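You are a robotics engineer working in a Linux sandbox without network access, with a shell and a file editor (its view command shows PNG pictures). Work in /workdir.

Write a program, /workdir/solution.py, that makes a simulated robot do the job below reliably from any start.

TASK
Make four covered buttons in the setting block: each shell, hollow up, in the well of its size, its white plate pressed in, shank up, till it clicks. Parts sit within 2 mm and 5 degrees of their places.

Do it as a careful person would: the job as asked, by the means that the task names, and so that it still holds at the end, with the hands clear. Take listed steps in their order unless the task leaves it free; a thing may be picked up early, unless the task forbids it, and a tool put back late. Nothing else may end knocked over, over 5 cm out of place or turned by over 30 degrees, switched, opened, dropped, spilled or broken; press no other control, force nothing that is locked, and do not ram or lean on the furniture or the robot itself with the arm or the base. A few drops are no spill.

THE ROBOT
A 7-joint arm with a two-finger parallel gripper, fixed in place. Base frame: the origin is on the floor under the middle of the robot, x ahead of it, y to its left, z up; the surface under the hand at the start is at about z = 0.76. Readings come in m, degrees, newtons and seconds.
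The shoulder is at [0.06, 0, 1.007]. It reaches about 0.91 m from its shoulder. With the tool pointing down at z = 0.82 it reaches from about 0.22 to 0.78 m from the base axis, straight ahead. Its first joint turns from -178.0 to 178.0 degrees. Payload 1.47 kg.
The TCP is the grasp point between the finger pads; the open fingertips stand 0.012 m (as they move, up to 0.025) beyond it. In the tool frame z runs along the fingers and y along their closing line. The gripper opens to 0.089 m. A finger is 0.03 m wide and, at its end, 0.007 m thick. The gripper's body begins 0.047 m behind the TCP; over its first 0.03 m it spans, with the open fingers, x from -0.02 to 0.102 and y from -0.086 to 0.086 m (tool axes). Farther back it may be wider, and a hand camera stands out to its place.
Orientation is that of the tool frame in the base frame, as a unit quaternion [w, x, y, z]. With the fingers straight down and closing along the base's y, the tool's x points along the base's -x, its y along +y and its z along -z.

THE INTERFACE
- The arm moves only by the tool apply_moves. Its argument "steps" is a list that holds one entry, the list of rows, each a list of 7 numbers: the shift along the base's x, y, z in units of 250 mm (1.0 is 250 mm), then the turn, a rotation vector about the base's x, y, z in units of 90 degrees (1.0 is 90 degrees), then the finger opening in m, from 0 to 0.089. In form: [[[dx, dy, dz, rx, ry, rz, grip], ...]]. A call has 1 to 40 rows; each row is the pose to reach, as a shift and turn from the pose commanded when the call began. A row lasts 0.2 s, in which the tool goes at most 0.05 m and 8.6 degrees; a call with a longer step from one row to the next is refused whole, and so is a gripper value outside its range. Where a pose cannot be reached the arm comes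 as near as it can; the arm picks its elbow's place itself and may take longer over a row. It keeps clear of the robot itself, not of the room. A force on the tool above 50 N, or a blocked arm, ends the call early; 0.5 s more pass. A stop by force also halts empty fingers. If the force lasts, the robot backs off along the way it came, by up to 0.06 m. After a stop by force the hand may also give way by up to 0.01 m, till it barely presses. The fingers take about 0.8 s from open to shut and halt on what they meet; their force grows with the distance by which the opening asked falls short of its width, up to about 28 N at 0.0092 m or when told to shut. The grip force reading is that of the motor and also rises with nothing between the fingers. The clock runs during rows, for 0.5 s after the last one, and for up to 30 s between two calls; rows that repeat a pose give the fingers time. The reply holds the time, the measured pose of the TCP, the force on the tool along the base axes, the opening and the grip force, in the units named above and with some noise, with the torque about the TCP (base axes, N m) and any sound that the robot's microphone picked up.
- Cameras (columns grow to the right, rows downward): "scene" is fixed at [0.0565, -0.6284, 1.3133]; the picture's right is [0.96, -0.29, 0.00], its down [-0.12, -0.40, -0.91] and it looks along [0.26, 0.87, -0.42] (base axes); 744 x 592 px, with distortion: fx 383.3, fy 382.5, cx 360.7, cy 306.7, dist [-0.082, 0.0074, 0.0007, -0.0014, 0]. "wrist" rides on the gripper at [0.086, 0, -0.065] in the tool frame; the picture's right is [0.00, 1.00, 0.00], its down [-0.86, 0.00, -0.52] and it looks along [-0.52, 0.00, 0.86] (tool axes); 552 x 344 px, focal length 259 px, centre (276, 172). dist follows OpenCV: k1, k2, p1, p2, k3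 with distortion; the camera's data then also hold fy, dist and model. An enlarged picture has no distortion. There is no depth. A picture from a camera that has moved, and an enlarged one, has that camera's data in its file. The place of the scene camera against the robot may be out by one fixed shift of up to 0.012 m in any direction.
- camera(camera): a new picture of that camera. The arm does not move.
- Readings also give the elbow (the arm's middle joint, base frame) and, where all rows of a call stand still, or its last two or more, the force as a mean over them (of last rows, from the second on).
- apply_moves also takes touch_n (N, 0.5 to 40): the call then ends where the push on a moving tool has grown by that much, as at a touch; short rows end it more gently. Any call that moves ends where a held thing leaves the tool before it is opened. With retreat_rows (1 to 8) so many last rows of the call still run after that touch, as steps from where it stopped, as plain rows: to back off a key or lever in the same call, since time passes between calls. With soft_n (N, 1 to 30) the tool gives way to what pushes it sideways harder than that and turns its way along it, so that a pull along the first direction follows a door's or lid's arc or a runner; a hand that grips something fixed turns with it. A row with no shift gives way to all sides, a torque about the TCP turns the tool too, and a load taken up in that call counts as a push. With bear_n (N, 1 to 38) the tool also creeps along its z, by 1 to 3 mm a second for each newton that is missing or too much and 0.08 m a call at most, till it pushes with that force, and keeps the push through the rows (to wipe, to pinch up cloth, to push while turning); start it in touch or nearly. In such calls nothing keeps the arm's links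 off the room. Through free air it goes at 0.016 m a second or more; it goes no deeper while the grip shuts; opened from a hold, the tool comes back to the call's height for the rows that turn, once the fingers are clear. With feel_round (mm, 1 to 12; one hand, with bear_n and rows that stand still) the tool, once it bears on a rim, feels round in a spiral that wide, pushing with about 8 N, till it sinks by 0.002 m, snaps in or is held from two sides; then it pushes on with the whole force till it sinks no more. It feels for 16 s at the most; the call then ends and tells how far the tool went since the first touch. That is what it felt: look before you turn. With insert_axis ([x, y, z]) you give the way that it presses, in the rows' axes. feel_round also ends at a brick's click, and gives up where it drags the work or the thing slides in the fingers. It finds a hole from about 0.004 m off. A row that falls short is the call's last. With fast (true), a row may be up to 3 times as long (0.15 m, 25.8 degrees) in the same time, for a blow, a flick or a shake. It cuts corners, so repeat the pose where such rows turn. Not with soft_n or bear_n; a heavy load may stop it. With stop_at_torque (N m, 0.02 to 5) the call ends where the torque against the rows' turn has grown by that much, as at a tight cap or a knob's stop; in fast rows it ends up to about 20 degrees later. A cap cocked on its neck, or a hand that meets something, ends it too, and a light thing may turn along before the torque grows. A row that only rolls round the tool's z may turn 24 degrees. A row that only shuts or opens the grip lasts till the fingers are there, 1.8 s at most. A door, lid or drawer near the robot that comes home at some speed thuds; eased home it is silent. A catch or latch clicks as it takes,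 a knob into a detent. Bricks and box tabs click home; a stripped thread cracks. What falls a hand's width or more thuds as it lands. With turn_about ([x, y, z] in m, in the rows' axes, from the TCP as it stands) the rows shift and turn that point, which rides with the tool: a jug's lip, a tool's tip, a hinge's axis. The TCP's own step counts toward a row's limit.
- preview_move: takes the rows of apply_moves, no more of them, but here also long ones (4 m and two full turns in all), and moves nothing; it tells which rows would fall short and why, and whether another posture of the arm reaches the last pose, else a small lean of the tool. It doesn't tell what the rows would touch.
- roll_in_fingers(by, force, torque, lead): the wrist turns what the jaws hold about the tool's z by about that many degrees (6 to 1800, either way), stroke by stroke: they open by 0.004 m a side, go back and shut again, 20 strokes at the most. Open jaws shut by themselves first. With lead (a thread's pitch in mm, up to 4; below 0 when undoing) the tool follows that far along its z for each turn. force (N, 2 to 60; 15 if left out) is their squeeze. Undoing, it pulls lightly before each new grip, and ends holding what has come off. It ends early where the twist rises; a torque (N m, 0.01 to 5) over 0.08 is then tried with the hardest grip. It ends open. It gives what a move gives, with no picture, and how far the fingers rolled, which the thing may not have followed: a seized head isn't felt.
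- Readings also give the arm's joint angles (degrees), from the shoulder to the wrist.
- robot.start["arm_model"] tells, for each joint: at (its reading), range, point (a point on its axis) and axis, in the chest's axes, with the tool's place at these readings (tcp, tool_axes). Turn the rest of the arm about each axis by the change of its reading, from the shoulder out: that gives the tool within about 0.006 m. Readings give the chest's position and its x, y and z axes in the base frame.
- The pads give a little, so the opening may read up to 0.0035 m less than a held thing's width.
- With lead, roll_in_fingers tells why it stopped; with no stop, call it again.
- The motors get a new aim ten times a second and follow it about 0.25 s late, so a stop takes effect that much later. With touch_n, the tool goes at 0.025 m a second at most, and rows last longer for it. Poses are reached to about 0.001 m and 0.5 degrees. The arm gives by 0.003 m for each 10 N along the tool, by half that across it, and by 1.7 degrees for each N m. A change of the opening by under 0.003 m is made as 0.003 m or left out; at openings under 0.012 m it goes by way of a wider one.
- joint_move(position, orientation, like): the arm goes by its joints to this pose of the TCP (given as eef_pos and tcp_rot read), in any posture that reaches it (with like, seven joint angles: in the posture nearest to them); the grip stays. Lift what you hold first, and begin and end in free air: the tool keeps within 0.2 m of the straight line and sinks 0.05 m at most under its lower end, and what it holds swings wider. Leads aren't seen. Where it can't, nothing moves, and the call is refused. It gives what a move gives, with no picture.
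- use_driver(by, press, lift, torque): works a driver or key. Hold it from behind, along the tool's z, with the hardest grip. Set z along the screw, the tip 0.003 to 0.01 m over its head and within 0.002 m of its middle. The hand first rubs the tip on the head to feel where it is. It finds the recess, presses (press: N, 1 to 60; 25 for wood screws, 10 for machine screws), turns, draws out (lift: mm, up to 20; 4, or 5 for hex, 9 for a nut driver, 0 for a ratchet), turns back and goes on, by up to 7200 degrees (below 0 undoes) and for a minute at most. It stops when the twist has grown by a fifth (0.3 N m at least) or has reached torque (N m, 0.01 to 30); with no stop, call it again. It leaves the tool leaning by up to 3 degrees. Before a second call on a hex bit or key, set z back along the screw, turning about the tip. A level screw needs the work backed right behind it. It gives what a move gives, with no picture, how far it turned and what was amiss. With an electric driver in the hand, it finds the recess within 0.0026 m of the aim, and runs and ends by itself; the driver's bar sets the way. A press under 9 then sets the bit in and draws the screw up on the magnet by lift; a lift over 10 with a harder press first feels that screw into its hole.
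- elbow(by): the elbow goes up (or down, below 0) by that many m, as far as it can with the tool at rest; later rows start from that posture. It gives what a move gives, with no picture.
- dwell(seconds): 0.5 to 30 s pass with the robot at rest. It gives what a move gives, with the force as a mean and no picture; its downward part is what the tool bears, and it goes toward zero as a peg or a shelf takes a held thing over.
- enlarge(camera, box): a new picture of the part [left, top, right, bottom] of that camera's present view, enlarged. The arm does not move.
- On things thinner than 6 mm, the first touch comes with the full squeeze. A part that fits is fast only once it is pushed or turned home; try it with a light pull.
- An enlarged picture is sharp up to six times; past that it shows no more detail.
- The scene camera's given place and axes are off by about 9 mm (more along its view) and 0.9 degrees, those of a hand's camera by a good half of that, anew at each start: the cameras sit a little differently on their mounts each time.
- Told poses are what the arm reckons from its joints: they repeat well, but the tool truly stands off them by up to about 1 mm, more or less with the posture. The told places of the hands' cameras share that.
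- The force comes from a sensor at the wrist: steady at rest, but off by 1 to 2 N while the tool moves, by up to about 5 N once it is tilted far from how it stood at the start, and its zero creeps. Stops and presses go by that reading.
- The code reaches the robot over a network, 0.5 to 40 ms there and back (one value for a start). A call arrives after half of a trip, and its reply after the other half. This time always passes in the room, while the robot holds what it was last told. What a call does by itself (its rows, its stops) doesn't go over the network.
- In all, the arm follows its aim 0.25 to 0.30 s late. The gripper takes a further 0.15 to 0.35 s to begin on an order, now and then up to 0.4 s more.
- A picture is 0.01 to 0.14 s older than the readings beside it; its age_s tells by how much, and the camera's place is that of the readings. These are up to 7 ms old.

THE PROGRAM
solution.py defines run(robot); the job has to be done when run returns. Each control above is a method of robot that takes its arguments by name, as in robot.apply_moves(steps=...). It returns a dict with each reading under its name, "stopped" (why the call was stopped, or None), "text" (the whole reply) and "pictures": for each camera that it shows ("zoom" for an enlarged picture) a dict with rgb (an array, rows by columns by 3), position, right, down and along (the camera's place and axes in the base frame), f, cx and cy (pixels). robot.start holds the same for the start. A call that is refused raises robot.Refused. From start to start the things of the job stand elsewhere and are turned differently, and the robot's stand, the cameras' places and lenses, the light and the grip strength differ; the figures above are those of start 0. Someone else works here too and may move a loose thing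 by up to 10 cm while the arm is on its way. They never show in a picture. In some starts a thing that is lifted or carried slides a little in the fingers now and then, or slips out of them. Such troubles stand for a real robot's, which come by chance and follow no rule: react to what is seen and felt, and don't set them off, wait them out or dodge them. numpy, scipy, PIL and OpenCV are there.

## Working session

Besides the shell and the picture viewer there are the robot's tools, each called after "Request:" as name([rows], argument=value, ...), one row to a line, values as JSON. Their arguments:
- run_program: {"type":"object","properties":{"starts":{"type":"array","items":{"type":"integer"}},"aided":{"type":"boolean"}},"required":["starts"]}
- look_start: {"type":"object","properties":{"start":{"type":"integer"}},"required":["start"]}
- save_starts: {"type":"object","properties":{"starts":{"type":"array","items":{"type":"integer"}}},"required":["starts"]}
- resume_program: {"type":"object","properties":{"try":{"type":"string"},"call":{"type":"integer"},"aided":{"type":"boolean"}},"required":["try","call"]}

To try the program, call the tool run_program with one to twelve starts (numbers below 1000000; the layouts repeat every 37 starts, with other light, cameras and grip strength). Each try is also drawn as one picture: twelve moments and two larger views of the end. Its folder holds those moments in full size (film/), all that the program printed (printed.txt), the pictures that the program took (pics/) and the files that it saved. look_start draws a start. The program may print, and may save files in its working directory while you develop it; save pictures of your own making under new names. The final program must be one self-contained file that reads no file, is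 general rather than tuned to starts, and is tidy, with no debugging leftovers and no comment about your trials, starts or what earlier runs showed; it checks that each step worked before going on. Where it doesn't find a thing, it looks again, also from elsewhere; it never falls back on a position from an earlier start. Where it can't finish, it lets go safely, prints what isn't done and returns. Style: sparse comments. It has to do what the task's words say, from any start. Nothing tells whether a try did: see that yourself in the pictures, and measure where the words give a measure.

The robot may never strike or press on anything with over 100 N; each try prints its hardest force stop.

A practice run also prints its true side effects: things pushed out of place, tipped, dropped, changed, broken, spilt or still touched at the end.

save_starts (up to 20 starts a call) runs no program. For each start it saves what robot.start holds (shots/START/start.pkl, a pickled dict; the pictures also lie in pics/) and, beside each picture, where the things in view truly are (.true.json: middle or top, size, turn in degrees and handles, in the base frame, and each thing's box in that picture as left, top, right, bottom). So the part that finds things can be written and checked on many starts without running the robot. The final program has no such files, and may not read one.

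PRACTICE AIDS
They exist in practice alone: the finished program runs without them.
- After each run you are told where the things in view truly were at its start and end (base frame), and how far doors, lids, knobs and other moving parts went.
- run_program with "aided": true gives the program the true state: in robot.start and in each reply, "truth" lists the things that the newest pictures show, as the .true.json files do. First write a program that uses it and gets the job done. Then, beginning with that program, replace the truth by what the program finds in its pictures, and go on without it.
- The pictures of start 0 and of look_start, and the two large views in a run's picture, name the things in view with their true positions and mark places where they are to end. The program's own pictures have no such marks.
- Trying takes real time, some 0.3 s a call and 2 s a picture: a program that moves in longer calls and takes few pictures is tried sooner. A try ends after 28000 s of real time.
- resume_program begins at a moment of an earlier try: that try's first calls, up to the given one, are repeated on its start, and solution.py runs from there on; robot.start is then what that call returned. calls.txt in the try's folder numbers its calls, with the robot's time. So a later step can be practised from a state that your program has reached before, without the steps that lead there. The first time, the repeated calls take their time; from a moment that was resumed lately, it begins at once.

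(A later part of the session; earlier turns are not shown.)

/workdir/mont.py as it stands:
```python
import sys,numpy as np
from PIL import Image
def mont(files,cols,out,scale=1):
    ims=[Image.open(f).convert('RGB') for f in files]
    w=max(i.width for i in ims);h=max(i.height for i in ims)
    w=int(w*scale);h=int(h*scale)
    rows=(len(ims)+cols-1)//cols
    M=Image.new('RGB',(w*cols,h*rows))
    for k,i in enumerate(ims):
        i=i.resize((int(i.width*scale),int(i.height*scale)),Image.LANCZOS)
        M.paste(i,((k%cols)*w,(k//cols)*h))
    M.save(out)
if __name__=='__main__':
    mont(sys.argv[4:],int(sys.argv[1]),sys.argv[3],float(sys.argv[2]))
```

View /workdir/m1.png

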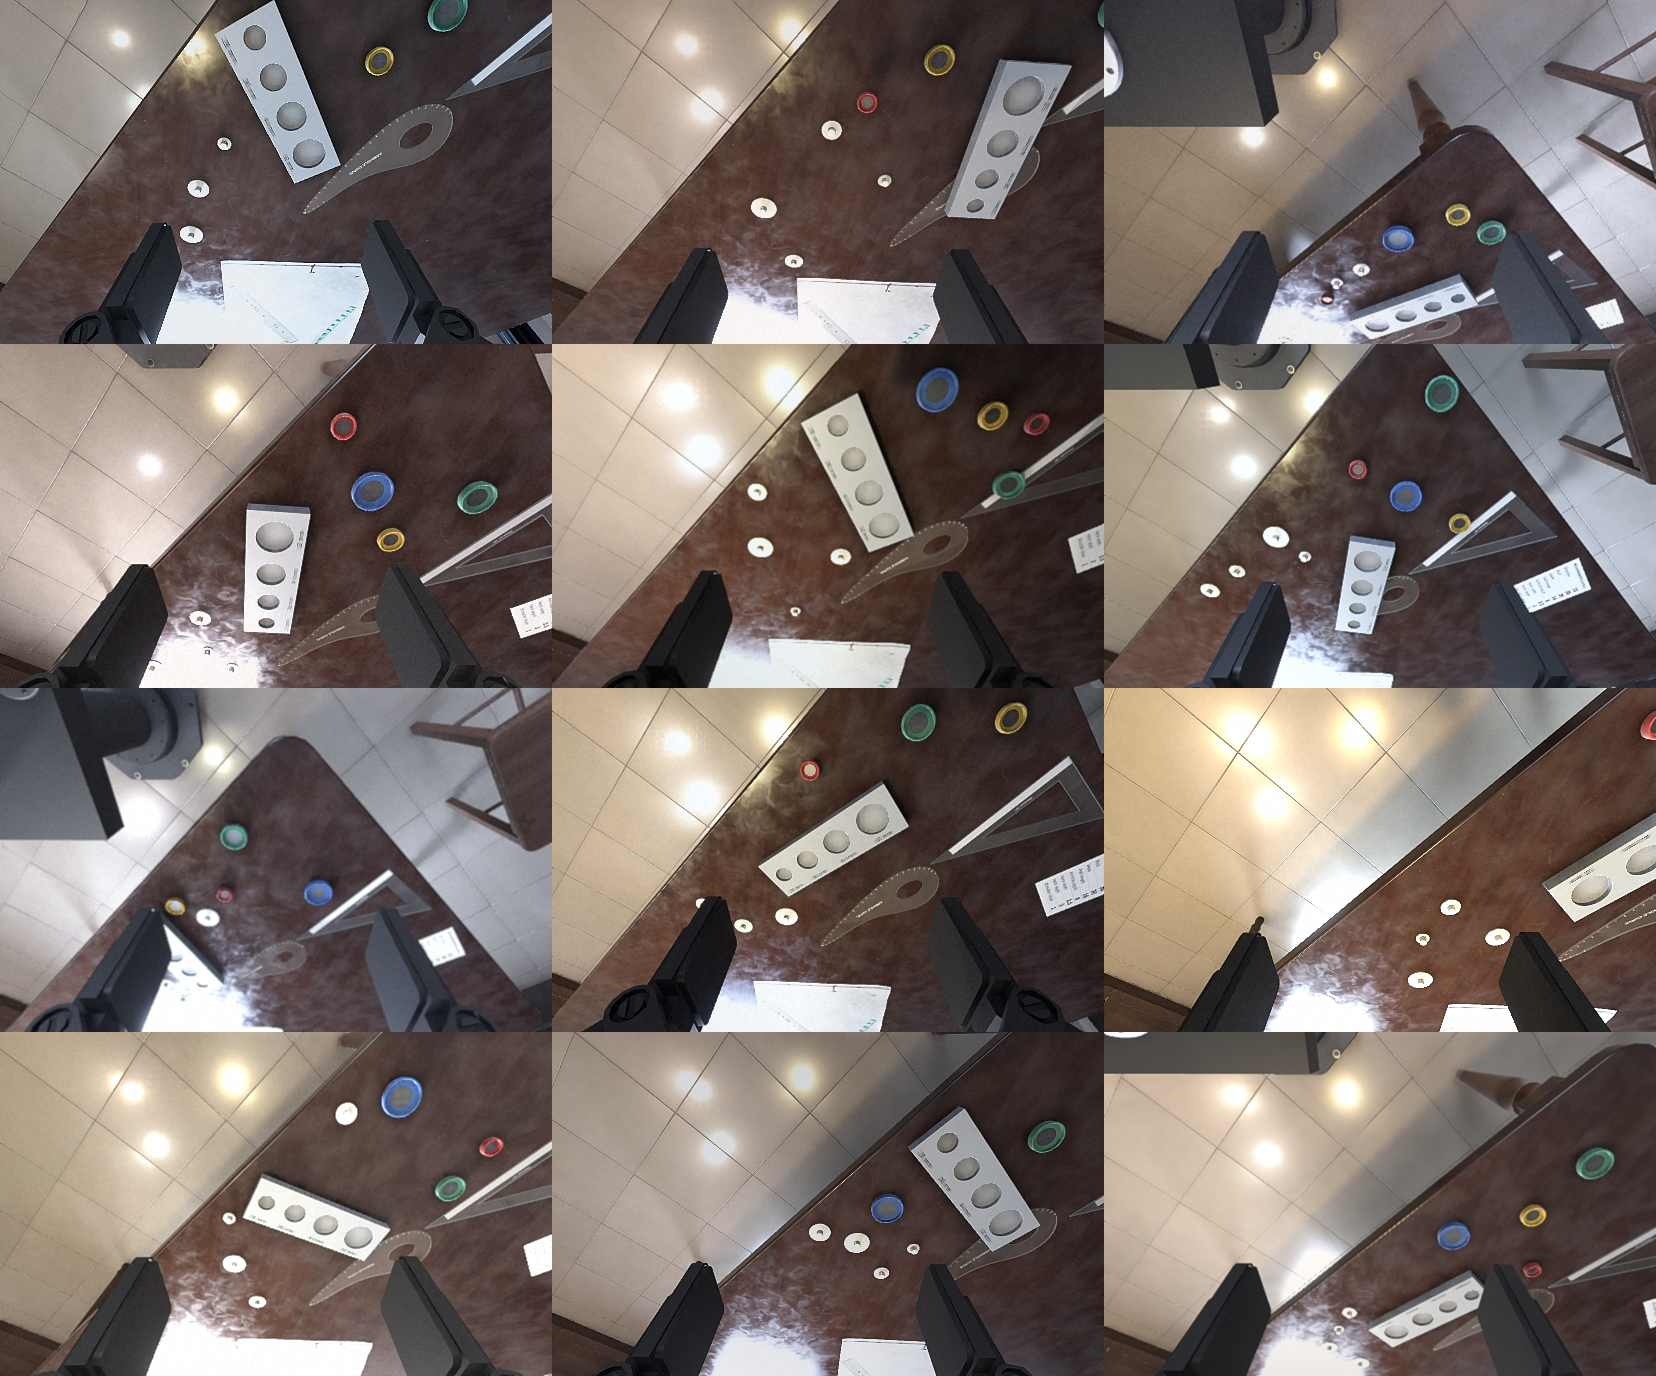

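View /workdir/m2.png

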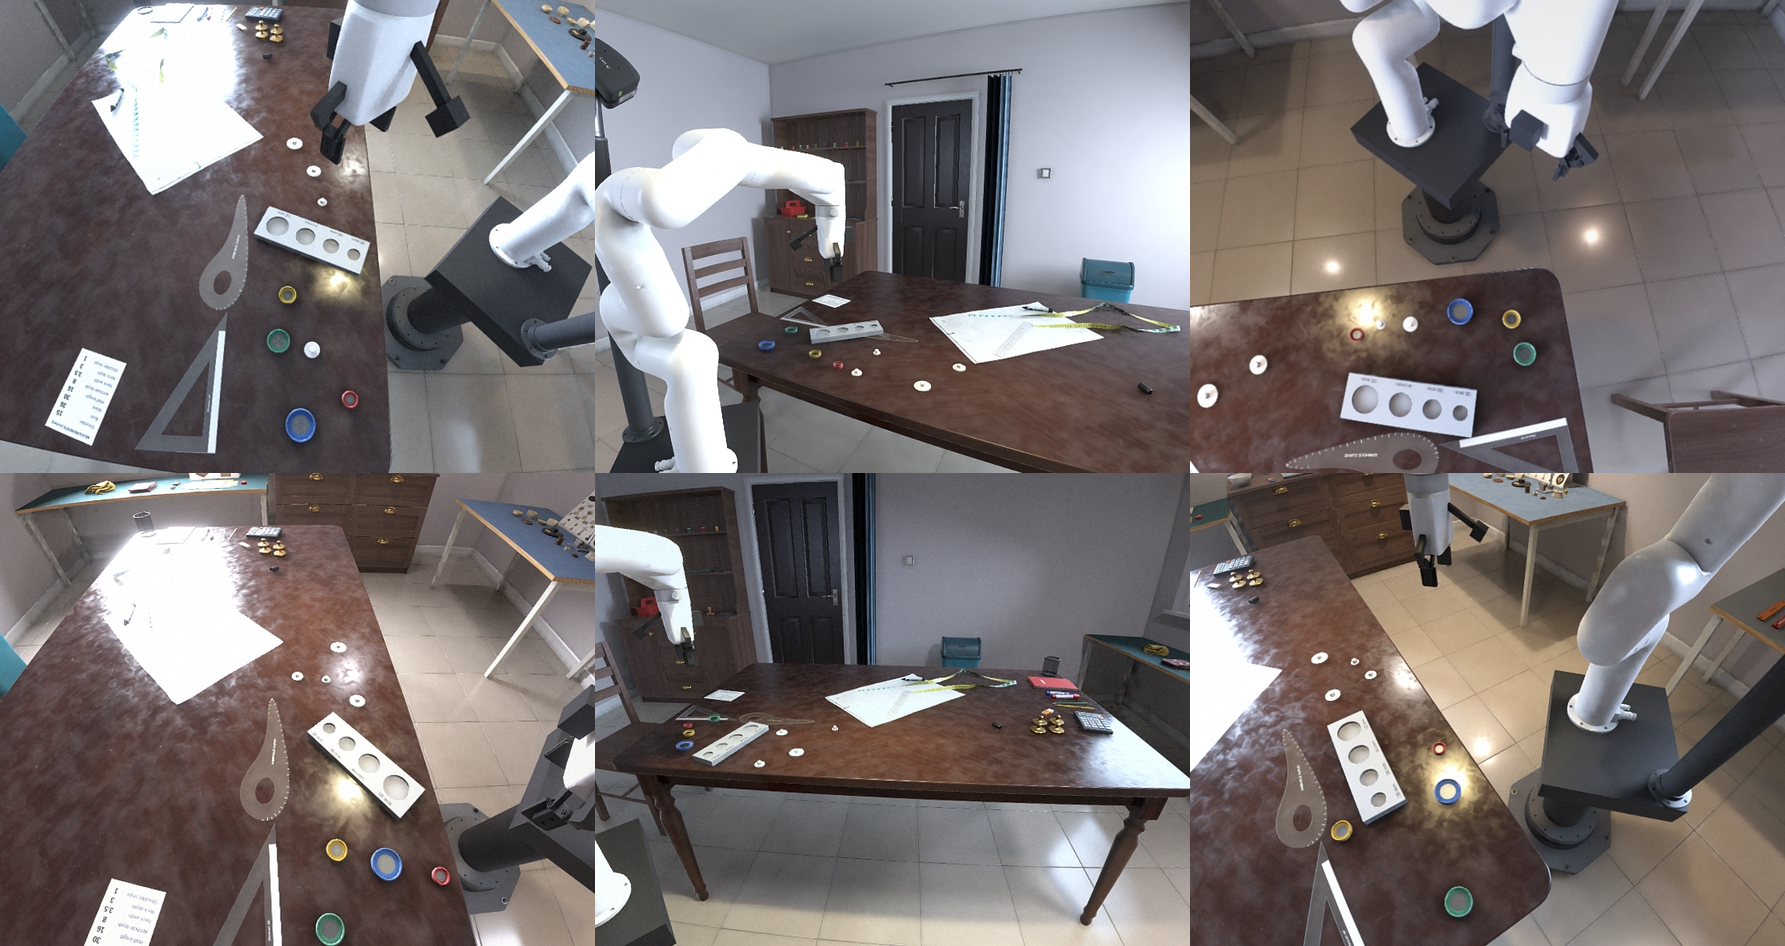

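```bash
cd /workdir; cat > base.py <<'E'
import numpy as np, pickle, cv2
from scipy.spatial.transform import Rotation as Rot

SHOULDER = np.array([0.06, 0.0, 1.007])
def quat(q): return Rot.from_quat([q[1], q[2], q[3], q[0]])
def wxyz(R):
    q = R.as_quat(); return [float(q[3]), float(q[0]), float(q[1]), float(q[2])]
def tool(yaw, lean=0.0):
    return Rot.from_euler('z', yaw, degrees=True) * Rot.from_euler('y', -lean, degrees=True) * Rot.from_euler('x', 180, degrees=True)
def azim(p): return np.degrees(np.arctan2(p[1], p[0] - SHOULDER[0]))

class Arm:
    def __init__(s, robot):
        s.r = robot; s.last = robot.start
        s.p = np.array(s.last['eef_pos']); s.R = quat(s.last['tcp_rot']); s.g = 0.089
    def rows(s, p, R, g, step=0.04, hold=0):
        d = np.array(p) - s.p; w = (R * s.R.inv()).as_rotvec(degrees=True)
        n = int(max(1, np.ceil(np.linalg.norm(d) / step), np.ceil(np.linalg.norm(w) / 8)))
        return [[*map(float, d * min(1, k / n) / 0.25), *map(float, w * min(1, k / n) / 90), float(g)] for k in range(1, n + 1 + hold)]
    def go(s, p=None, R=None, g=None, step=0.04, hold=0, **kw):
        p = s.p if p is None else np.array(p, float); R = s.R if R is None else R; s.g = s.g if g is None else g
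        s.last = s.r.apply_moves(steps=[s.rows(p, R, s.g, step, hold)], **kw)
        if s.last['stopped']:
            s.p = np.array(s.last['eef_pos']); s.R = quat(s.last['tcp_rot'])
        else:
            s.p, s.R = p, R
        return s.last
E
cat > ex.py <<'E'
def run(robot):
    import time
    a = Arm(robot)
    T = {t['name']: t for t in robot.start['truth']} if isinstance(robot.start['truth'], list) else robot.start['truth']
    print(T.keys())
    def P(n): return np.array(T[n]['centre'])
    def look(p, h=0.06, lean=0, dyaw=0, back=0.0):
        R = tool(azim(p) + dyaw, lean)
        cam = np.array([0.086, 0, -0.065]); al = np.array([-0.52, 0, 0.86])
        q = p - R.apply(cam + al * h)
        a.go([a.p[0], a.p[1], max(a.p[2], 0.86)])
        a.go([q[0], q[1], max(q[2], 0.86)], R)
        t=time.time()
        r = a.go(q, R, hold=1)
        print(r['text'], list(r['pictures']), time.time()-t, q, np.array(r['eef_pos'])-q)
        t=time.time()
        z = robot.enlarge(camera='wrist', box=[276 - 80, 172 - 60, 276 + 80, 172 + 60])
        print(z['text'], {k: (v if k != 'rgb' else v.shape) for k, v in z['pictures']['zoom'].items()}, time.time()-t)
    look(P('green button shell'), 0.14)
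    look(P('red button shell'), 0.14)
    look(P('tiny button plate'), 0.14)
    look(P('large button plate'), 0.14)
    look(P('large button plate'), 0.16, -20, -90)
    look(P('setting block'), 0.2)
    look(P('setting block') + [-0.08, 0.03, 0.01], 0.14)
    R = tool(30)
    for g in (0.089, 0.07, 0.06, 0.05, 0.04, 0.03, 0.02, 0.01, 0.0):
        a.go([0.47, 0.31 - 0.0, 0.86], R, g, hold=4)
        a.go([0.43, 0.28, 0.80], R, g)
        r = a.go([0.43, 0.28, 0.76], R, g, step=0.002, touch_n=3)
        print(g, r['width'], r['eef_pos'], r['force'], r['stopped'])
        r = robot.dwell(seconds=0.5); print('   ', r['eef_pos'], r['force'])
        a.go(a.p + [0, 0, 0.03])
E
cat base.py ex.py > solution.py
```

```text
(no output)
```

Request:
run_program(starts=[0], aided=true)

```text
start 0: the program ran to its end; ended at 93 s after 73 calls; force stops 0; side effects: none; picture: runs/003_start0/film.png
truly, at the start (base frame, m): setting block middle [0.599, 0.327, 0.771], turned -21.0 degrees; red button shell middle [0.496, 0.219, 0.766], turned -10.0 degrees; yellow button shell middle [0.339, 0.436, 0.766], turned -133.0 degrees; green button shell middle [0.376, 0.342, 0.766], turned -125.0 degrees; blue button shell middle [0.549, 0.175, 0.766], turned 142.0 degrees; tiny button plate middle [0.624, 0.1, 0.767], turned -20.0 degrees; small button plate middle [0.818, 0.166, 0.767], turned 110.0 degrees; medium button plate middle [0.759, -0.003, 0.767], turned -108.0 degrees; large button plate middle [0.703, 0.059, 0.767], turned 127.0 degrees; set square middle [0.529, 0.602, 0.761], turned -41.0 degrees
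truly, at the end (base frame, m): setting block middle [0.599, 0.327, 0.771], turned -21.0 degrees; red button shell middle [0.496, 0.219, 0.766], turned -10.0 degrees; yellow button shell middle [0.339, 0.436, 0.766], turned -133.0 degrees; green button shell middle [0.376, 0.342, 0.766], turned -125.0 degrees; blue button shell middle [0.549, 0.175, 0.766], turned 142.0 degrees; tiny button plate middle [0.624, 0.1, 0.767], turned -20.0 degrees; small button plate middle [0.818, 0.166, 0.767], turned 110.0 degrees; medium button plate middle [0.759, -0.003, 0.767], turned -108.0 degrees; large button plate middle [0.653, -0.01, 0.767], turned 121.0 degrees; french curve middle [0.695, 0.37, 0.761], turned -49.0 degrees; set square middle [0.529, 0.602, 0.761], turned -41.0 degrees
 its own {'position': array([0.5774, 0.4008, 0.9007]), 'right': array([ 6.115e-01, -7.913e-01,  2.000e-04]), 'down': array([-0.6772, -0.5232,  0.5173]), 'along': array([-0.4092, -0.3164, -0.8558]), 'f': 742.5, 'cx': 276.0, 'cy': 172.0, 'age_s': 0.039, 'rgb': (344, 552, 3)} 0.3527538776397705
0.089 0.0888 [0.4303, 0.28, 0.7726] [0.1, 0.2, 0.5] stopped in row 17: the force on the tool changed by as much as was asked; the commanded pose now lies on the row's line, as far along as the tool got
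    [0.4303, 0.28, 0.7726] [0.2, 0.2, 0.3]
0.07 0.07 [0.4299, 0.2801, 0.7789] [0.0, 0.2, 0.6] stopped in row 13: the force on the tool changed by as much as was asked; the commanded pose now lies on the row's line, as far along as the tool got
    [0.43, 0.2803, 0.7789] [0.2, 0.2, 0.1]
0.06 0.06 [0.4301, 0.2802, 0.7813] [0.0, 0.2, 0.5] stopped in row 12: the force on the tool changed by as much as was asked; the commanded pose now lies on the row's line, as far along as the tool got
    [0.4301, 0.2801, 0.7813] [0.1, 0.2, 0.2]
0.05 0.05 [0.4303, 0.2794, 0.7831] [0.4, 0.2, 0.1] stopped in row 11: the force on the tool changed by as much as was asked; the commanded pose now lies on the row's line, as far along as the tool got
    [0.4304, 0.2793, 0.7831] [0.2, 0.1, -0.1]
0.04 0.04 [0.4302, 0.2803, 0.7844] [0.4, 0.1, 0.2] stopped in row 10: the force on the tool changed by as much as was asked; the commanded pose now lies on the row's line, as far along as the tool got
    [0.4301, 0.2802, 0.7844] [0.3, 0.0, 0.0]
0.03 0.03 [0.4301, 0.2802, 0.7853] [0.0, 0.0, 0.4] stopped in row 10: the force on the tool changed by as much as was asked; the commanded pose now lies on the row's line, as far along as the tool got
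    [0.4301, 0.2802, 0.7853] [0.1, 0.3, 0.3]
0.02 0.02 [0.4299, 0.2796, 0.7855] [0.3, 0.0, 0.2] stopped in row 9: the force on the tool changed by as much as was asked; the commanded pose now lies on the row's line, as far along as the tool got
    [0.43, 0.2797, 0.7855] [0.5, -0.1, 0.1]
0.01 0.0096 [0.4299, 0.2803, 0.7853] [0.1, -0.1, 0.6] stopped in row 10: the force on the tool changed by as much as was asked; the commanded pose now lies on the row's line, as far along as the tool got
    [0.4299, 0.2803, 0.7853] [0.3, 0.1, 0.0]
0.0 0.0 [0.43, 0.2799, 0.7846] [0.3, 0.1, 0.2] stopped in row 10: the force on the tool changed by as much as was asked; the commanded pose now lies on the row's line, as far along as the tool got
    [0.43, 0.2798, 0.7846] [0.3, 0.2, 0.3]
```

```bash
cd /workdir; ls runs/003_start0 runs/003_start0/pics | head -60; head -c 3500 runs/003_start0/printed.txt; head -30 runs/003_start0/calls.txt | cut -c1-200
```

```text
runs/003_start0:
calls.txt
film
film.png
pics
printed.txt
solution.py

runs/003_start0/pics:
000_scene.json
000_scene.png
000_wrist.json
000_wrist.png
005_zoom.json
005_zoom.png
009_zoom.json
009_zoom.png
014_zoom.json
014_zoom.png
018_zoom.json
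018_zoom.png
023_zoom.json
023_zoom.png
028_zoom.json
028_zoom.png
032_zoom.json
032_zoom.png
dict_keys(['setting block', 'red button shell', 'yellow button shell', 'green button shell', 'blue button shell', 'tiny button plate', 'small button plate', 'medium button plate', 'large button plate', 'set square'])
time: 5.7
eef_pos: [0.3673, 0.3318, 0.8213]
tcp_rot: [0.001, 0.916, 0.402, 0.002]
force: [0.1, 0.2, -0.2]
torque: [-0.03, 0.0, 0.0]
width: 0.0888
grasp_force: 0.0
joint angles: [56.2, 9.8, -9.0, 131.6, 2.2, 38.5, -1.6]
elbow: [0.1228, 0.08, 1.287]
joints allow a turn about the tool's z of: [180.0, -180.0]
chest position: [0.0001, 0.0001, 1.0071]
chest axes: [[1.0, 0.0, 0.0], [0.0, 1.0, 0.0], [0.0, 0.0, 1.0]] [] 1.0177175998687744 [0.36704199 0.33230494 0.8214    ] [ 2.58005892e-04 -5.04942990e-04 -1.00000000e-04]
2.87 times; it has an f, cx and cy of its own {'position': array([0.4256, 0.3947, 0.8863]), 'right': array([ 0.7351, -0.678 ,  0.0028]), 'down': array([-0.5821, -0.6291,  0.5152]), 'along': array([-0.3474, -0.3804, -0.8571]), 'f': 742.5, 'cx': 276.0, 'cy': 172.0, 'age_s': 0.02, 'rgb': (344, 552, 3)} 0.7287368774414062
time: 8.9
eef_pos: [0.4845, 0.2135, 0.8212]
tcp_rot: [0.001, 0.973, 0.232, -0.002]
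force: [-0.1, 0.3, -0.1]
torque: [-0.04, -0.01, 0.01]
width: 0.0888
grasp_force: 0.0
joint angles: [48.1, 14.5, -21.7, 126.2, 8.1, 40.8, -6.0]
elbow: [0.1552, 0.0772, 1.278]
joints allow a turn about the tool's z of: [210.0, -180.0]
chest position: [0.0001, 0.0001, 1.0071]
chest axes: [[1.0, 0.0, 0.0], [0.0, 1.0, 0.0], [0.0, 0.0, 1.0]] [] 0.8371841907501221 [0.4842044  0.21307515 0.8214    ] [ 0.0002956   0.00042485 -0.0002    ]
2.87 times; it has an f, cx and cy of its own {'position': array([0.5616, 0.2518, 0.8858]), 'right': array([ 4.510e-01, -8.925e-01,  6.000e-04]), 'down': array([-0.7627, -0.385 ,  0.5198]), 'along': array([-0.4637, -0.2349, -0.8543]), 'f': 742.5, 'cx': 276.0, 'cy': 172.0, 'age_s': 0.021, 'rgb': (344, 552, 3)} 0.38720130920410156
time: 12.1
eef_pos: [0.6109, 0.0978, 0.8224]
tcp_rot: [0.0, 0.996, 0.089, -0.002]
force: [-0.2, 0.3, 0.0]
torque: [-0.05, -0.03, 0.01]
width: 0.0888
grasp_force: 0.0
joint angles: [33.4, 29.7, -26.3, 105.2, 16.9, 49.1, -11.4]
elbow: [0.228, 0.0831, 1.238]
joints allow a turn about the tool's z of: [210.0, -210.0]
chest position: [0.0001, 0.0001, 1.0071]
chest axes: [[1.0, 0.0, 0.0], [0.0, 1.0, 0.0], [0.0, 0.0, 1.0]] [] 1.2616808414459229 [0.61100272 0.09769552 0.8224    ] [-0.00010272  0.00010448  0.        ]
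2.87 times; it has an f, cx and cy of its own {'position': array([0.6961, 0.1126, 0.8866]), 'right': array([ 1.772e-01, -9.842e-01, -2.000e-04]), 'down': array([-0.8408, -0.1515,  0.5197]), 'along': array([-0.5115, -0.092 , -0.8544]), 'f': 742.5, 'cx': 276.0, 'cy': 172.0, 'age_s': 0.022, 'rgb': (344, 552, 3)} 0.3949592113494873
time: 15.1
eef_pos: [0.6902, 0.0574, 0.8223]
tcp_rot: [0.001, 0.999, 0.047, -0.001]
force: [-0.1, 0.2, 0.2]
torque: [-0.04, -0.01, 0.0]
width: 0.0888
grasp_force: 0.1
joint angles: [23.3, 43.1, -24.6, 83.0, 19.4, 58.2, -11.1]
elbow: [0.2851, 0.0729, 1.1879]
joints allow a turn about the tool's z of: [200.0, -190.0]
chest position: [0.0001, 0.0001, 1.0071]
chest axes: [[1.0, 0.0, 0.0], [0.0, 1.0, 0.0], [0.0, 0.0, 1.0]] [] 0.9409804344177246 [0.68985522 0.05779387 0.8224    ] [ 3.44780285e-04 -3.93869305e-04 -1.00000000e-04]
2.87 times; it has an f, cx and cy of its own {'position': array([0.7764, 0.0651, 0.8871]), 'right': array([ 0.0936, -0.9957,  0.002 ]), 'down': array([-0.8517, -0.079 ,  0.5181]), 'along': array([-0.5157, -0.0503, -0.8553]1 0.8 s apply_moves
2 4.7 s apply_moves
3 5.7 s apply_moves
4 5.7 s enlarge
5 6.4 s apply_moves
6 8.0 s apply_moves
7 8.9 s apply_moves
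8 8.9 s enlarge
9 9.7 s apply_moves
10 11.2 s apply_moves
11 12.1 s apply_moves
12 12.2 s enlarge
13 12.9 s apply_moves
14 14.0 s apply_moves
15 15.1 s apply_moves
16 15.1 s enlarge
17 15.9 s apply_moves
18 18.8 s apply_moves
19 19.8 s apply_moves
20 19.8 s enlarge
21 20.5 s apply_moves
22 24.1 s apply_moves
23 25.0 s apply_moves
24 25.0 s enlarge
25 25.8 s apply_moves
26 26.9 s apply_moves
27 27.8 s apply_moves
28 27.9 s enlarge
29 29.6 s apply_moves
30 30.6 s apply_moves
```

View /workdir/runs/003_start0/film.png

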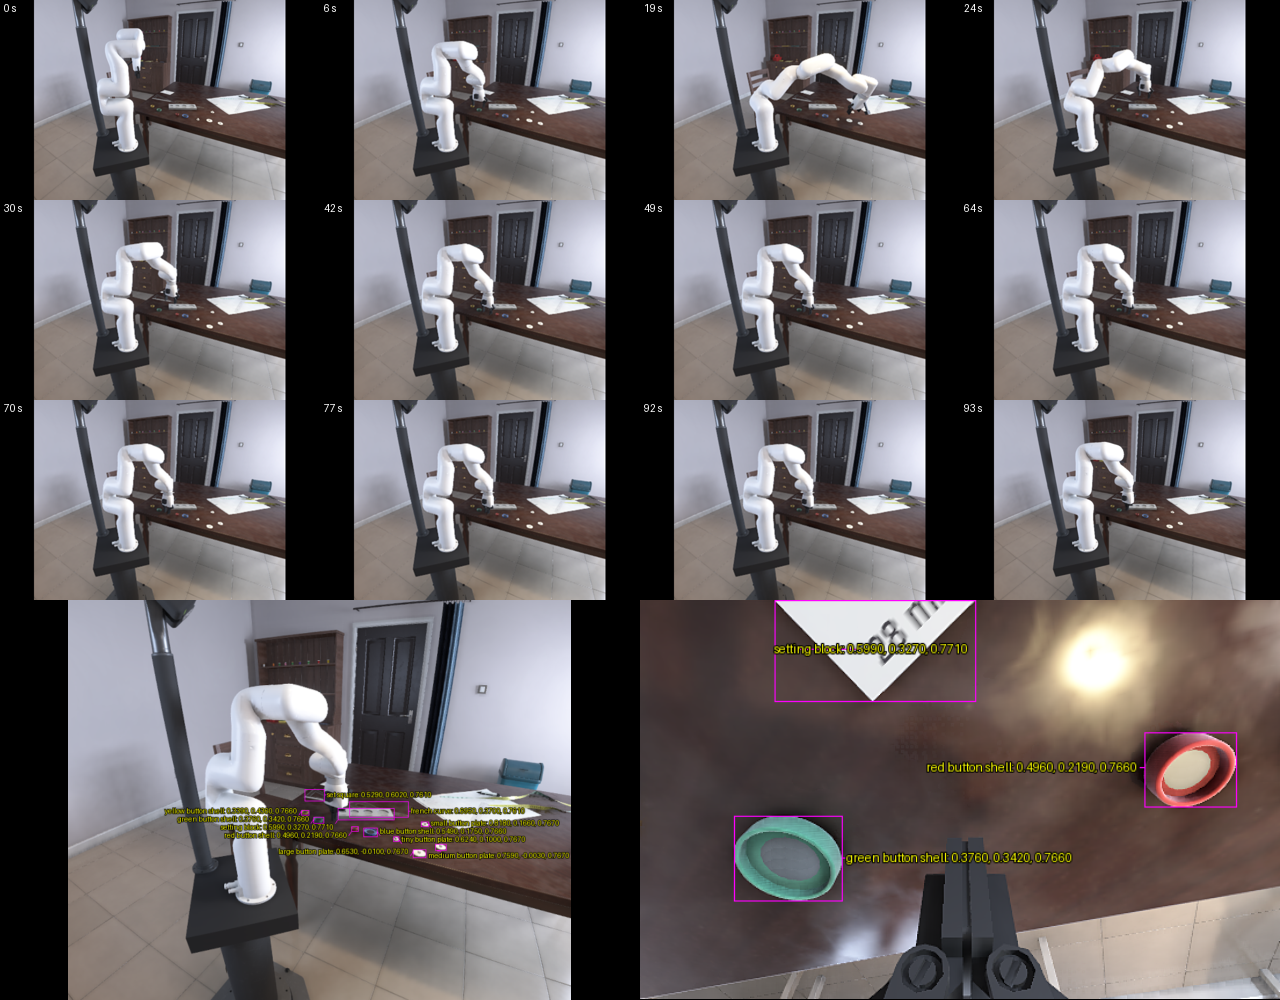

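```bash
cd /workdir; python3 mont.py 3 1 m1.png runs/003_start0/pics/*zoom.png
```

```text
(no output)
```

View /workdir/m1.png

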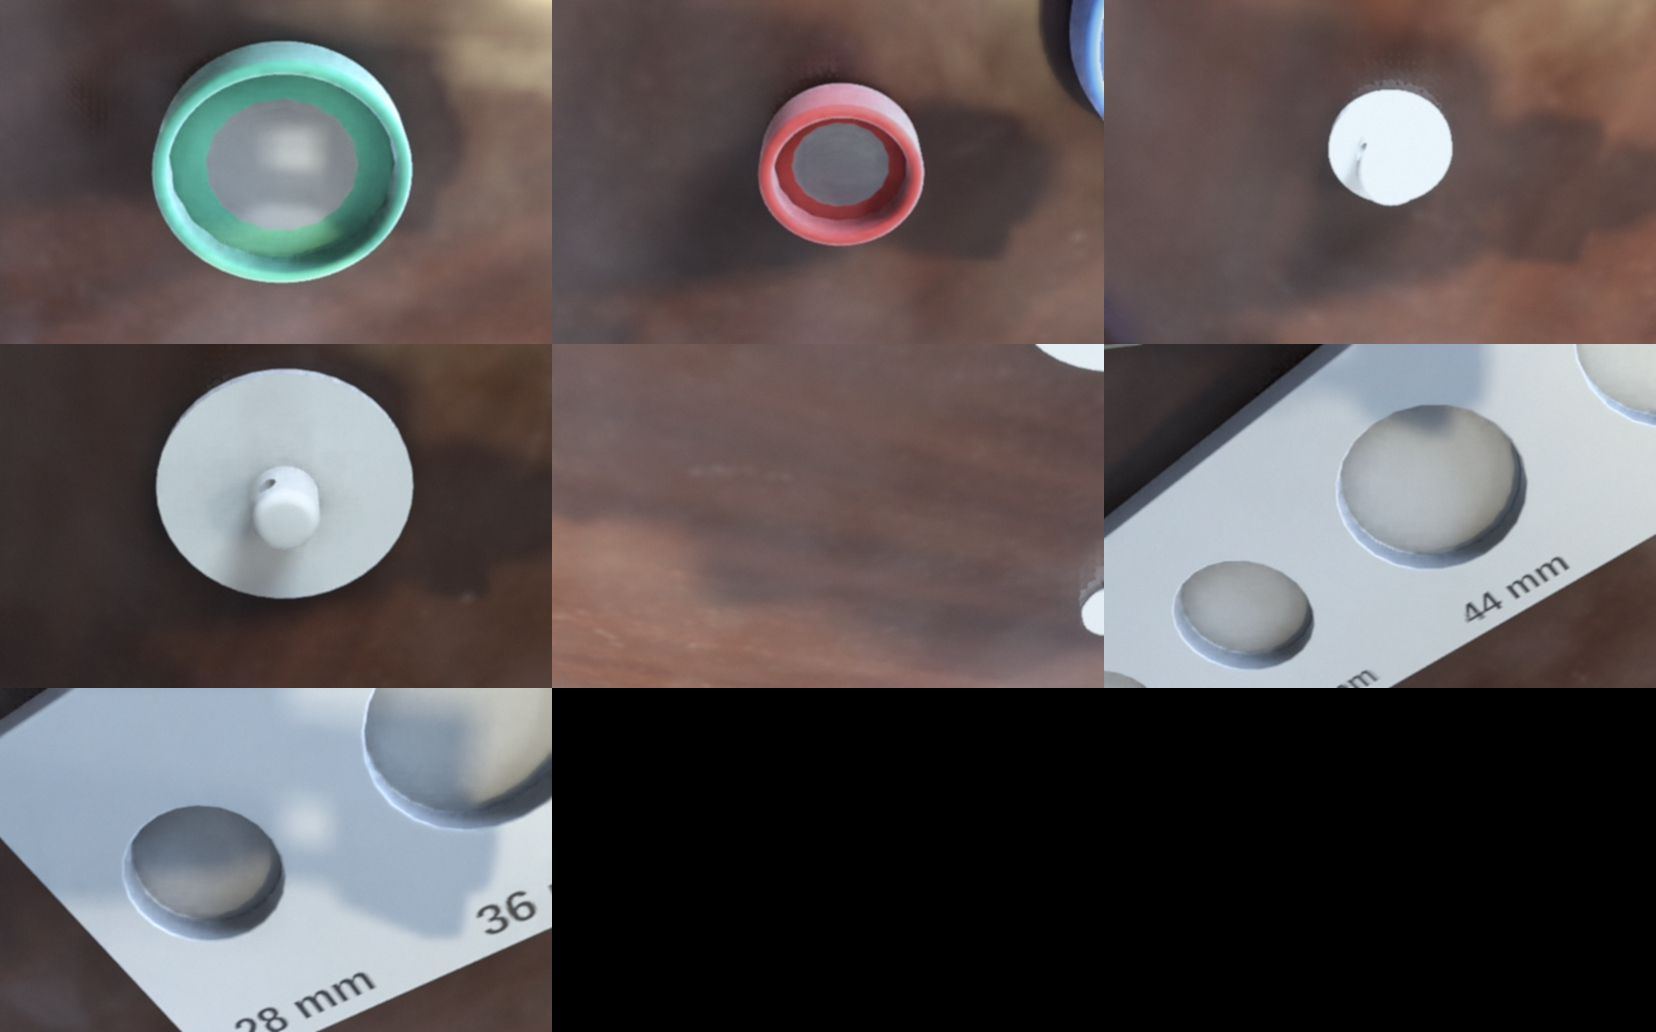

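```bash
cd /workdir; cat > chk.py <<'E'
import pickle,numpy as np,json
from base import *
np.set_printoptions(precision=4,suppress=True,linewidth=150)
for i in range(27):
    s=pickle.load(open(f'shots/{i}/start.pkl','rb'))
    w=s['pictures']['wrist'];R=quat(s['tcp_rot'])
    T={}
    for c in ('scene','wrist'):
        for t in json.load(open(f'shots/{i}/pics/000_{c}.true.json'))['things']: T[t['name']]=t
    b=T['setting block'];u=np.array([np.cos(np.radians(b['yaw'])),np.sin(np.radians(b['yaw']))])
    d=lambda p:np.hypot(p[0]-.06,p[1])
    print(i,R.inv().apply(w['position']-s['eef_pos']),R.inv().apply(w['along']),R.inv().apply(w['right']),w['f'],w['cx'],w['cy'],'wells %.3f %.3f'%(d(b['centre'][:2]-.09*u),d(b['centre'][:2]+.085*u)),'far %.3f'%max(d(t['centre']) for n,t in T.items() if 'button' in n), b['tilt'],[ (n,t['tilt'],t['centre'][2]) for n,t in T.items() if 'button' in n and (t['tilt'] or t['centre'][2]>0.7675)])
E
python3 chk.py
cat > ex.py <<'E'
def run(robot):
    a = Arm(robot)
    T = {t['name']: t for t in robot.start['truth']}
    out = []
    def P(n): return np.array(T[n]['centre'])
    def shot(tag, pt, rad):
        r = robot.camera(camera='wrist'); w = r['pictures']['wrist']
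        if rad:
            d = pt - w['position']; zc = d @ w['along']
            u, v = w['cx'] + w['f'] * (d @ w['right']) / zc, w['cy'] + w['f'] * (d @ w['down']) / zc
            h = w['f'] * rad / zc; 
            z = robot.enlarge(camera='wrist', box=[int(max(0,u - h * 1.6)), int(max(0,v - h)), int(min(552,u + h * 1.6)), int(min(344,v + h))])
            zz = z['pictures']['zoom']
        else: zz = None
        out.append(dict(tag=tag, full=w, zoom=zz, pos=r['eef_pos'], rot=r['tcp_rot'], truth=r['truth'], joints=r['joint angles']))
    def look(tag, p, h=0.06, lean=0, dyaw=0, rad=0.03):
        R = tool(azim(p) + dyaw, lean)
        cam = np.array([0.086, 0, -0.065]); al = np.array([-0.52, 0, 0.86])
        q = p - R.apply(cam + al * h)
        a.go([a.p[0], a.p[1], max(a.p[2], 0.9)])
        if abs(dyaw) > 100 or a.flip:
            a.go([q[0], q[1], max(q[2], 0.9)], tool(azim(p) + (dyaw + a.dy) / 2, 0))
        a.dy = dyaw; a.flip = abs(dyaw) > 100
        a.go([q[0], q[1], max(q[2], 0.9)], R)
        r = a.go(q, R, hold=1)
        print(tag, q, np.array(r['eef_pos']) - q, r['stopped'], r['joint angles'])
        shot(tag, p, rad)
    a.flip = False; a.dy = 0
    a.go(R=tool(90, 0))
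    B = P('setting block') + [0, 0, 0.01]
    for dy, ln, h in [(0, 0, 0.2), (0, 25, 0.2), (60, 0, 0.2), (120, 0, 0.2), (160, 0, 0.2), (60, 20, 0.2), (-60, 0, 0.2), (-120, 0, 0.2), (-160, 0, 0.2), (-80, 20, 0.2)]:
        look('block', B, h, ln, dy, 0.085)
    for n in ('green button shell', 'red button shell', 'yellow button shell', 'blue button shell', 'tiny button plate', 'small button plate', 'large button plate', 'medium button plate'):
        r = T[n]['size'][0] / 2 + 0.008
        look(n, P(n), 0.15, 30, 0, r)
        look(n, P(n), 0.14, 0, 0, r)
        look(n, P(n), 0.2, -42, 160, r)
    pickle.dump(out, open('data.pkl', 'wb'))
E
cat base.py ex.py > solution.py
```

```text
0 [ 0.0863 -0.0007 -0.0648] [-0.5174 -0.0001  0.8558] [-0.0002  1.     -0.0001] 259.0 276.0 172.0 wells 0.580 0.686 far 0.776 1 []
1 [ 0.0858  0.0007 -0.0644] [-0.5179  0.0012  0.8555] [-0.0001  1.     -0.0014] 259.0 276.0 172.0 wells 0.447 0.607 far 0.671 0 []
2 [ 0.0872 -0.0001 -0.065 ] [-0.5159  0.0007  0.8567] [0.0013 1.     0.    ] 259.0 276.0 172.0 wells 0.691 0.586 far 0.692 1 []
3 [ 0.0857 -0.0009 -0.0646] [-0.5192  0.0022  0.8546] [ 0.0014  1.     -0.0017] 259.0 276.0 172.0 wells 0.688 0.654 far 0.770 0 []
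4 [ 0.0856  0.0006 -0.0649] [-0.5168 -0.0011  0.8561] [0.0005 1.     0.0016] 259.0 276.0 172.0 wells 0.632 0.508 far 0.759 0 []
5 [ 0.0864  0.0005 -0.0649] [-0.5185  0.0002  0.8551] [-0.0015  1.     -0.0011] 259.0 276.0 172.0 wells 0.484 0.651 far 0.775 0 [('green button shell', 8, 0.769)]
6 [ 0.0867 -0.0006 -0.0649] [-0.5162 -0.001   0.8564] [-0.001   1.      0.0006] 259.0 276.0 172.0 wells 0.708 0.605 far 0.698 1 []
7 [ 0.0855 -0.0006 -0.0648] [-0.517   0.0002  0.856 ] [0.0005 1.     0.0002] 259.0 276.0 172.0 wells 0.578 0.407 far 0.640 0 []
8 [ 0.087  -0.0008 -0.0647] [-0.5172 -0.0003  0.8558] [-0.0009  1.     -0.0001] 259.0 276.0 172.0 wells 0.592 0.596 far 0.697 0 []
9 [ 0.0854  0.0006 -0.0647] [-0.5169 -0.0023  0.8561] [-0.0009  1.      0.0021] 259.0 276.0 172.0 wells 0.523 0.569 far 0.755 0 []
10 [ 0.0859  0.0004 -0.0648] [-0.5161 -0.0003  0.8566] [-0.0016  1.     -0.0006] 259.0 276.0 172.0 wells 0.597 0.759 far 0.812 0 []
11 [ 0.0867 -0.0008 -0.0646] [-0.518  -0.001   0.8553] [-0.0004  1.      0.001 ] 259.0 276.0 172.0 wells 0.440 0.614 far 0.645 1 []
12 [ 0.0867  0.0008 -0.0648] [-0.519  -0.0015  0.8548] [-0.0013  1.      0.001 ] 259.0 276.0 172.0 wells 0.682 0.692 far 0.805 0 []
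13 [ 0.0858 -0.0003 -0.0646] [-0.5175 -0.0014  0.8556] [-0.0011  1.      0.0011] 259.0 276.0 172.0 wells 0.810 0.640 far 0.710 0 []
14 [ 0.0868 -0.0001 -0.0648] [-0.5164 -0.001   0.8564] [-0.0003  1.      0.001 ] 259.0 276.0 172.0 wells 0.786 0.637 far 0.762 1 []
15 [ 0.0859 -0.0003 -0.0647] [-0.5177 -0.0006  0.8556] [-0.0008  1.      0.0002] 259.0 276.0 172.0 wells 0.618 0.648 far 0.798 0 []
16 [ 0.0853 -0.0007 -0.0649] [-0.5165 -0.0007  0.8563] [0.0003 1.     0.0009] 259.0 276.0 172.0 wells 0.478 0.651 far 0.762 0 []
17 [ 0.0855  0.0001 -0.065 ] [-0.5164  0.0001  0.8563] [-0.0005  1.     -0.0004] 259.0 276.0 172.0 wells 0.682 0.757 far 0.762 1 []
18 [ 0.0866  0.001  -0.0651] [-0.5176 -0.0016  0.8556] [-0.0011  1.      0.0012] 259.0 276.0 172.0 wells 0.613 0.649 far 0.741 0 []
19 [ 0.0857 -0.0001 -0.0645] [-0.5178 -0.0007  0.8555] [-0.0025  1.     -0.0007] 259.0 276.0 172.0 wells 0.619 0.646 far 0.743 0 []
20 [ 0.0855 -0.0004 -0.062 ] [-0.518  -0.0001  0.8553] [0. 1. 0.] 259.0 276.0 172.0 wells 0.549 0.526 far 0.637 2 []
21 [ 0.0867  0.0001 -0.0646] [-0.5169  0.0017  0.8561] [ 0.      1.     -0.0018] 259.0 276.0 172.0 wells 0.688 0.518 far 0.730 0 []
22 [ 0.0858 -0.0005 -0.0646] [-0.516  -0.0003  0.8566] [-0.0006  1.     -0.0001] 259.0 276.0 172.0 wells 0.631 0.588 far 0.752 0 []
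23 [ 0.0865  0.0007 -0.0648] [-0.518   0.0004  0.8553] [ 0.0003  1.     -0.0004] 259.0 276.0 172.0 wells 0.694 0.546 far 0.755 0 []
24 [ 0.0869  0.0006 -0.0649] [-0.5168  0.002   0.8561] [ 0.0003  1.     -0.0022] 259.0 276.0 172.0 wells 0.590 0.579 far 0.646 1 []
25 [ 0.0865 -0.0003 -0.0648] [-0.517  -0.0024  0.856 ] [-0.0014  1.      0.002 ] 259.0 276.0 172.0 wells 0.760 0.657 far 0.786 1 []
26 [ 0.0875  0.     -0.0649] [-0.5175  0.0022  0.8557] [ 0.0016  1.     -0.0016] 259.0 276.0 172.0 wells 0.561 0.701 far 0.791 0 []
```

Request:
run_program(starts=[7], aided=true)

```text
start 7: the program crashed; ended at 10 s after 6 calls; force stops 0; side effects: none; picture: runs/004_start7/film.png
truly, at the start (base frame, m): setting block middle [0.444, 0.304, 0.77], turned -153.0 degrees; red button shell middle [0.267, 0.426, 0.766], turned 64.0 degrees; yellow button shell middle [0.296, 0.325, 0.766], turned 154.0 degrees; green button shell middle [0.141, 0.454, 0.766], turned 88.0 degrees; blue button shell middle [0.261, 0.608, 0.766], turned -161.0 degrees; tiny button plate middle [0.622, 0.28, 0.767], turned -141.0 degrees; small button plate middle [0.529, 0.141, 0.767], turned -4.0 degrees; medium button plate middle [0.561, 0.247, 0.767], turned -162.0 degrees; large button plate middle [0.332, 0.383, 0.767], turned 45.0 degrees
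truly, at the end (base frame, m): setting block middle [0.444, 0.304, 0.77], turned -153.0 degrees; red button shell middle [0.267, 0.426, 0.766], turned 64.0 degrees; yellow button shell middle [0.296, 0.325, 0.766], turned 154.0 degrees; green button shell middle [0.141, 0.454, 0.766], turned 88.0 degrees; blue button shell middle [0.261, 0.608, 0.766], turned -161.0 degrees; tiny button plate middle [0.622, 0.28, 0.767], turned -141.0 degrees; small button plate middle [0.529, 0.141, 0.767], turned -4.0 degrees; medium button plate middle [0.561, 0.247, 0.767], turned -162.0 degrees; large button plate middle [0.332, 0.383, 0.767], turned 45.0 degrees; french curve middle [0.518, 0.476, 0.761], turned -49.0 degrees; set square middle [0.352, 0.708, 0.761], turned -41.0 degrees
block [0.45811282 0.31517265 0.887     ] [0.00018718 0.00042735 0.0002    ] None [66.7, 14.2, -30.0, 115.1, 8.7, 53.0, -6.2]
Traceback (most recent call last):
  File "solution.py", line 59, in run
    look('block', B, h, ln, dy, 0.085)
    ~~~~^^^^^^^^^^^^^^^^^^^^^^^^^^^^^^
  File "solution.py", line 54, in look
    shot(tag, p, rad)
    ~~~~^^^^^^^^^^^^^
  File "solution.py", line 42, in shot
    out.append(dict(tag=tag, full=w, zoom=zz, pos=r['eef_pos'], rot=r['tcp_rot'], truth=r['truth'], joints=r['joint angles']))
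                                                  ~^^^^^^^^^^^
KeyError: 'eef_pos'
```

```bash
cd /workdir; sed -i "s/pos=r\['eef_pos'\], rot=r\['tcp_rot'\], truth=r\['truth'\], joints=r\['joint angles'\]/pos=a.last['eef_pos'], rot=a.last['tcp_rot'], truth=r.get('truth'), joints=a.last['joint angles']/" ex.py; cat base.py ex.py > solution.py
```

```text
(no output)
```

Request:
run_program(starts=[7], aided=true)

```text
start 7: the program ran to its end; ended at 212 s after 192 calls; force stops 0; side effects: none; picture: runs/005_start7/film.png
truly, at the start (base frame, m): setting block middle [0.444, 0.304, 0.77], turned -153.0 degrees; red button shell middle [0.267, 0.426, 0.766], turned 64.0 degrees; yellow button shell middle [0.296, 0.325, 0.766], turned 154.0 degrees; green button shell middle [0.141, 0.454, 0.766], turned 88.0 degrees; blue button shell middle [0.261, 0.608, 0.766], turned -161.0 degrees; tiny button plate middle [0.622, 0.28, 0.767], turned -141.0 degrees; small button plate middle [0.529, 0.141, 0.767], turned -4.0 degrees; medium button plate middle [0.561, 0.247, 0.767], turned -162.0 degrees; large button plate middle [0.332, 0.383, 0.767], turned 45.0 degrees
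truly, at the end (base frame, m): setting block middle [0.444, 0.304, 0.77], turned -153.0 degrees; red button shell middle [0.267, 0.426, 0.766], turned 64.0 degrees; yellow button shell middle [0.296, 0.325, 0.766], turned 154.0 degrees; green button shell middle [0.141, 0.454, 0.766], turned 88.0 degrees; blue button shell middle [0.261, 0.608, 0.766], turned -161.0 degrees; tiny button plate middle [0.622, 0.28, 0.767], turned -141.0 degrees; small button plate middle [0.529, 0.141, 0.767], turned -4.0 degrees; medium button plate middle [0.561, 0.247, 0.767], turned -162.0 degrees; large button plate middle [0.332, 0.383, 0.767], turned 45.0 degrees; french curve middle [0.518, 0.476, 0.761], turned -49.0 degrees
9, 22.1, 46.0]
yellow button shell [0.28824395 0.314319   0.8214    ] [ 0.00075605 -0.001219    0.0718    ] None [118.8, -21.4, -62.8, 139.5, -24.0, 53.4, 18.6]
yellow button shell [0.2255658  0.27746545 0.83347215] [ 0.0001342  -0.00176545  0.07152785] None [118.9, -71.2, -50.2, 174.6, -92.5, 72.6, -86.6]
blue button shell [0.24878105 0.57103918 0.81742563] [ 0.00051895 -0.00073918  0.07157437] None [110.0, 20.5, -37.1, 121.2, 38.3, 15.0, -28.6]
blue button shell [0.25685673 0.59546711 0.8214    ] [ 0.00064327 -0.00106711  0.0712    ] None [101.5, 41.8, -43.0, 80.7, 29.4, 68.7, -16.4]
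blue button shell [0.20834275 0.54130875 0.83347215] [ 0.00035725 -0.00180875  0.07162785] None [113.1, 10.0, -41.4, 130.2, -70.2, 8.8, -90.3]
tiny button plate [0.58715679 0.26264039 0.81842563] [ 0.00034321 -0.00154039  0.07097437] None [84.1, 26.6, -57.6, 121.7, 57.8, 20.9, -41.9]
tiny button plate [0.61018516 0.2741136  0.8224    ] [-0.00018516 -0.0006136   0.0712    ] None [66.2, 46.2, -57.6, 83.9, 39.8, 71.7, -22.1]
tiny button plate [0.53756986 0.27040513 0.83447215] [ 0.00013014 -0.00090513  0.07082785] None [89.3, 11.8, -63.2, 133.2, -65.7, 5.9, -92.4]
small button plate [0.49172011 0.12979219 0.81842563] [ 7.98866403e-05 -8.92187599e-04  7.12743742e-02] None [47.2, -10.7, -35.7, 153.7, -27.8, 5.9, 20.4]
small button plate [0.51635892 0.13719959 0.8224    ] [ 0.00034108 -0.00139959  0.071     ] None [57.2, 8.3, -41.8, 122.2, 7.0, 51.8, -5.2]
small button plate [0.44416453 0.14584277 0.83447215] [ 0.00043547 -0.00134277  0.07092785] None [59.3, -24.5, -37.0, 157.2, -89.5, 29.4, -79.3]
large button plate [0.30945975 0.35126134 0.81842563] [-5.97533883e-05 -1.36134393e-03  7.12743742e-02] None [59.6, -13.5, -6.6, 159.0, -7.3, 4.3, 5.0]
large button plate [0.32435692 0.37223787 0.8224    ] [-5.69229868e-05 -8.37873176e-04  7.06000000e-02] None [63.7, 2.7, -9.2, 126.8, 0.4, 50.6, -0.2]
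large button plate [0.26207056 0.33472596 0.83447215] [ 0.00042944 -0.00132596  0.07092785] None [60.0, -24.4, -2.3, 161.9, -80.6, 16.2, -82.5]
medium button plate [0.52608454 0.22978619 0.81842563] [-8.45351838e-05 -9.86188005e-04  7.10743742e-02] None [53.1, 3.0, -25.9, 141.3, 8.2, 6.0, -6.6]
medium button plate [0.54916066 0.24116304 0.8224    ] [ 3.93374810e-05 -7.63041202e-04  7.14000000e-02] None [50.8, 20.5, -27.7, 105.5, 11.6, 56.7, -8.1]
medium button plate [0.47653049 0.23775812 0.83447215] [ 0.00016951 -0.00105812  0.07092785] None [45.2, -6.0, -16.5, 144.3, -84.7, 16.3, -79.5]
```

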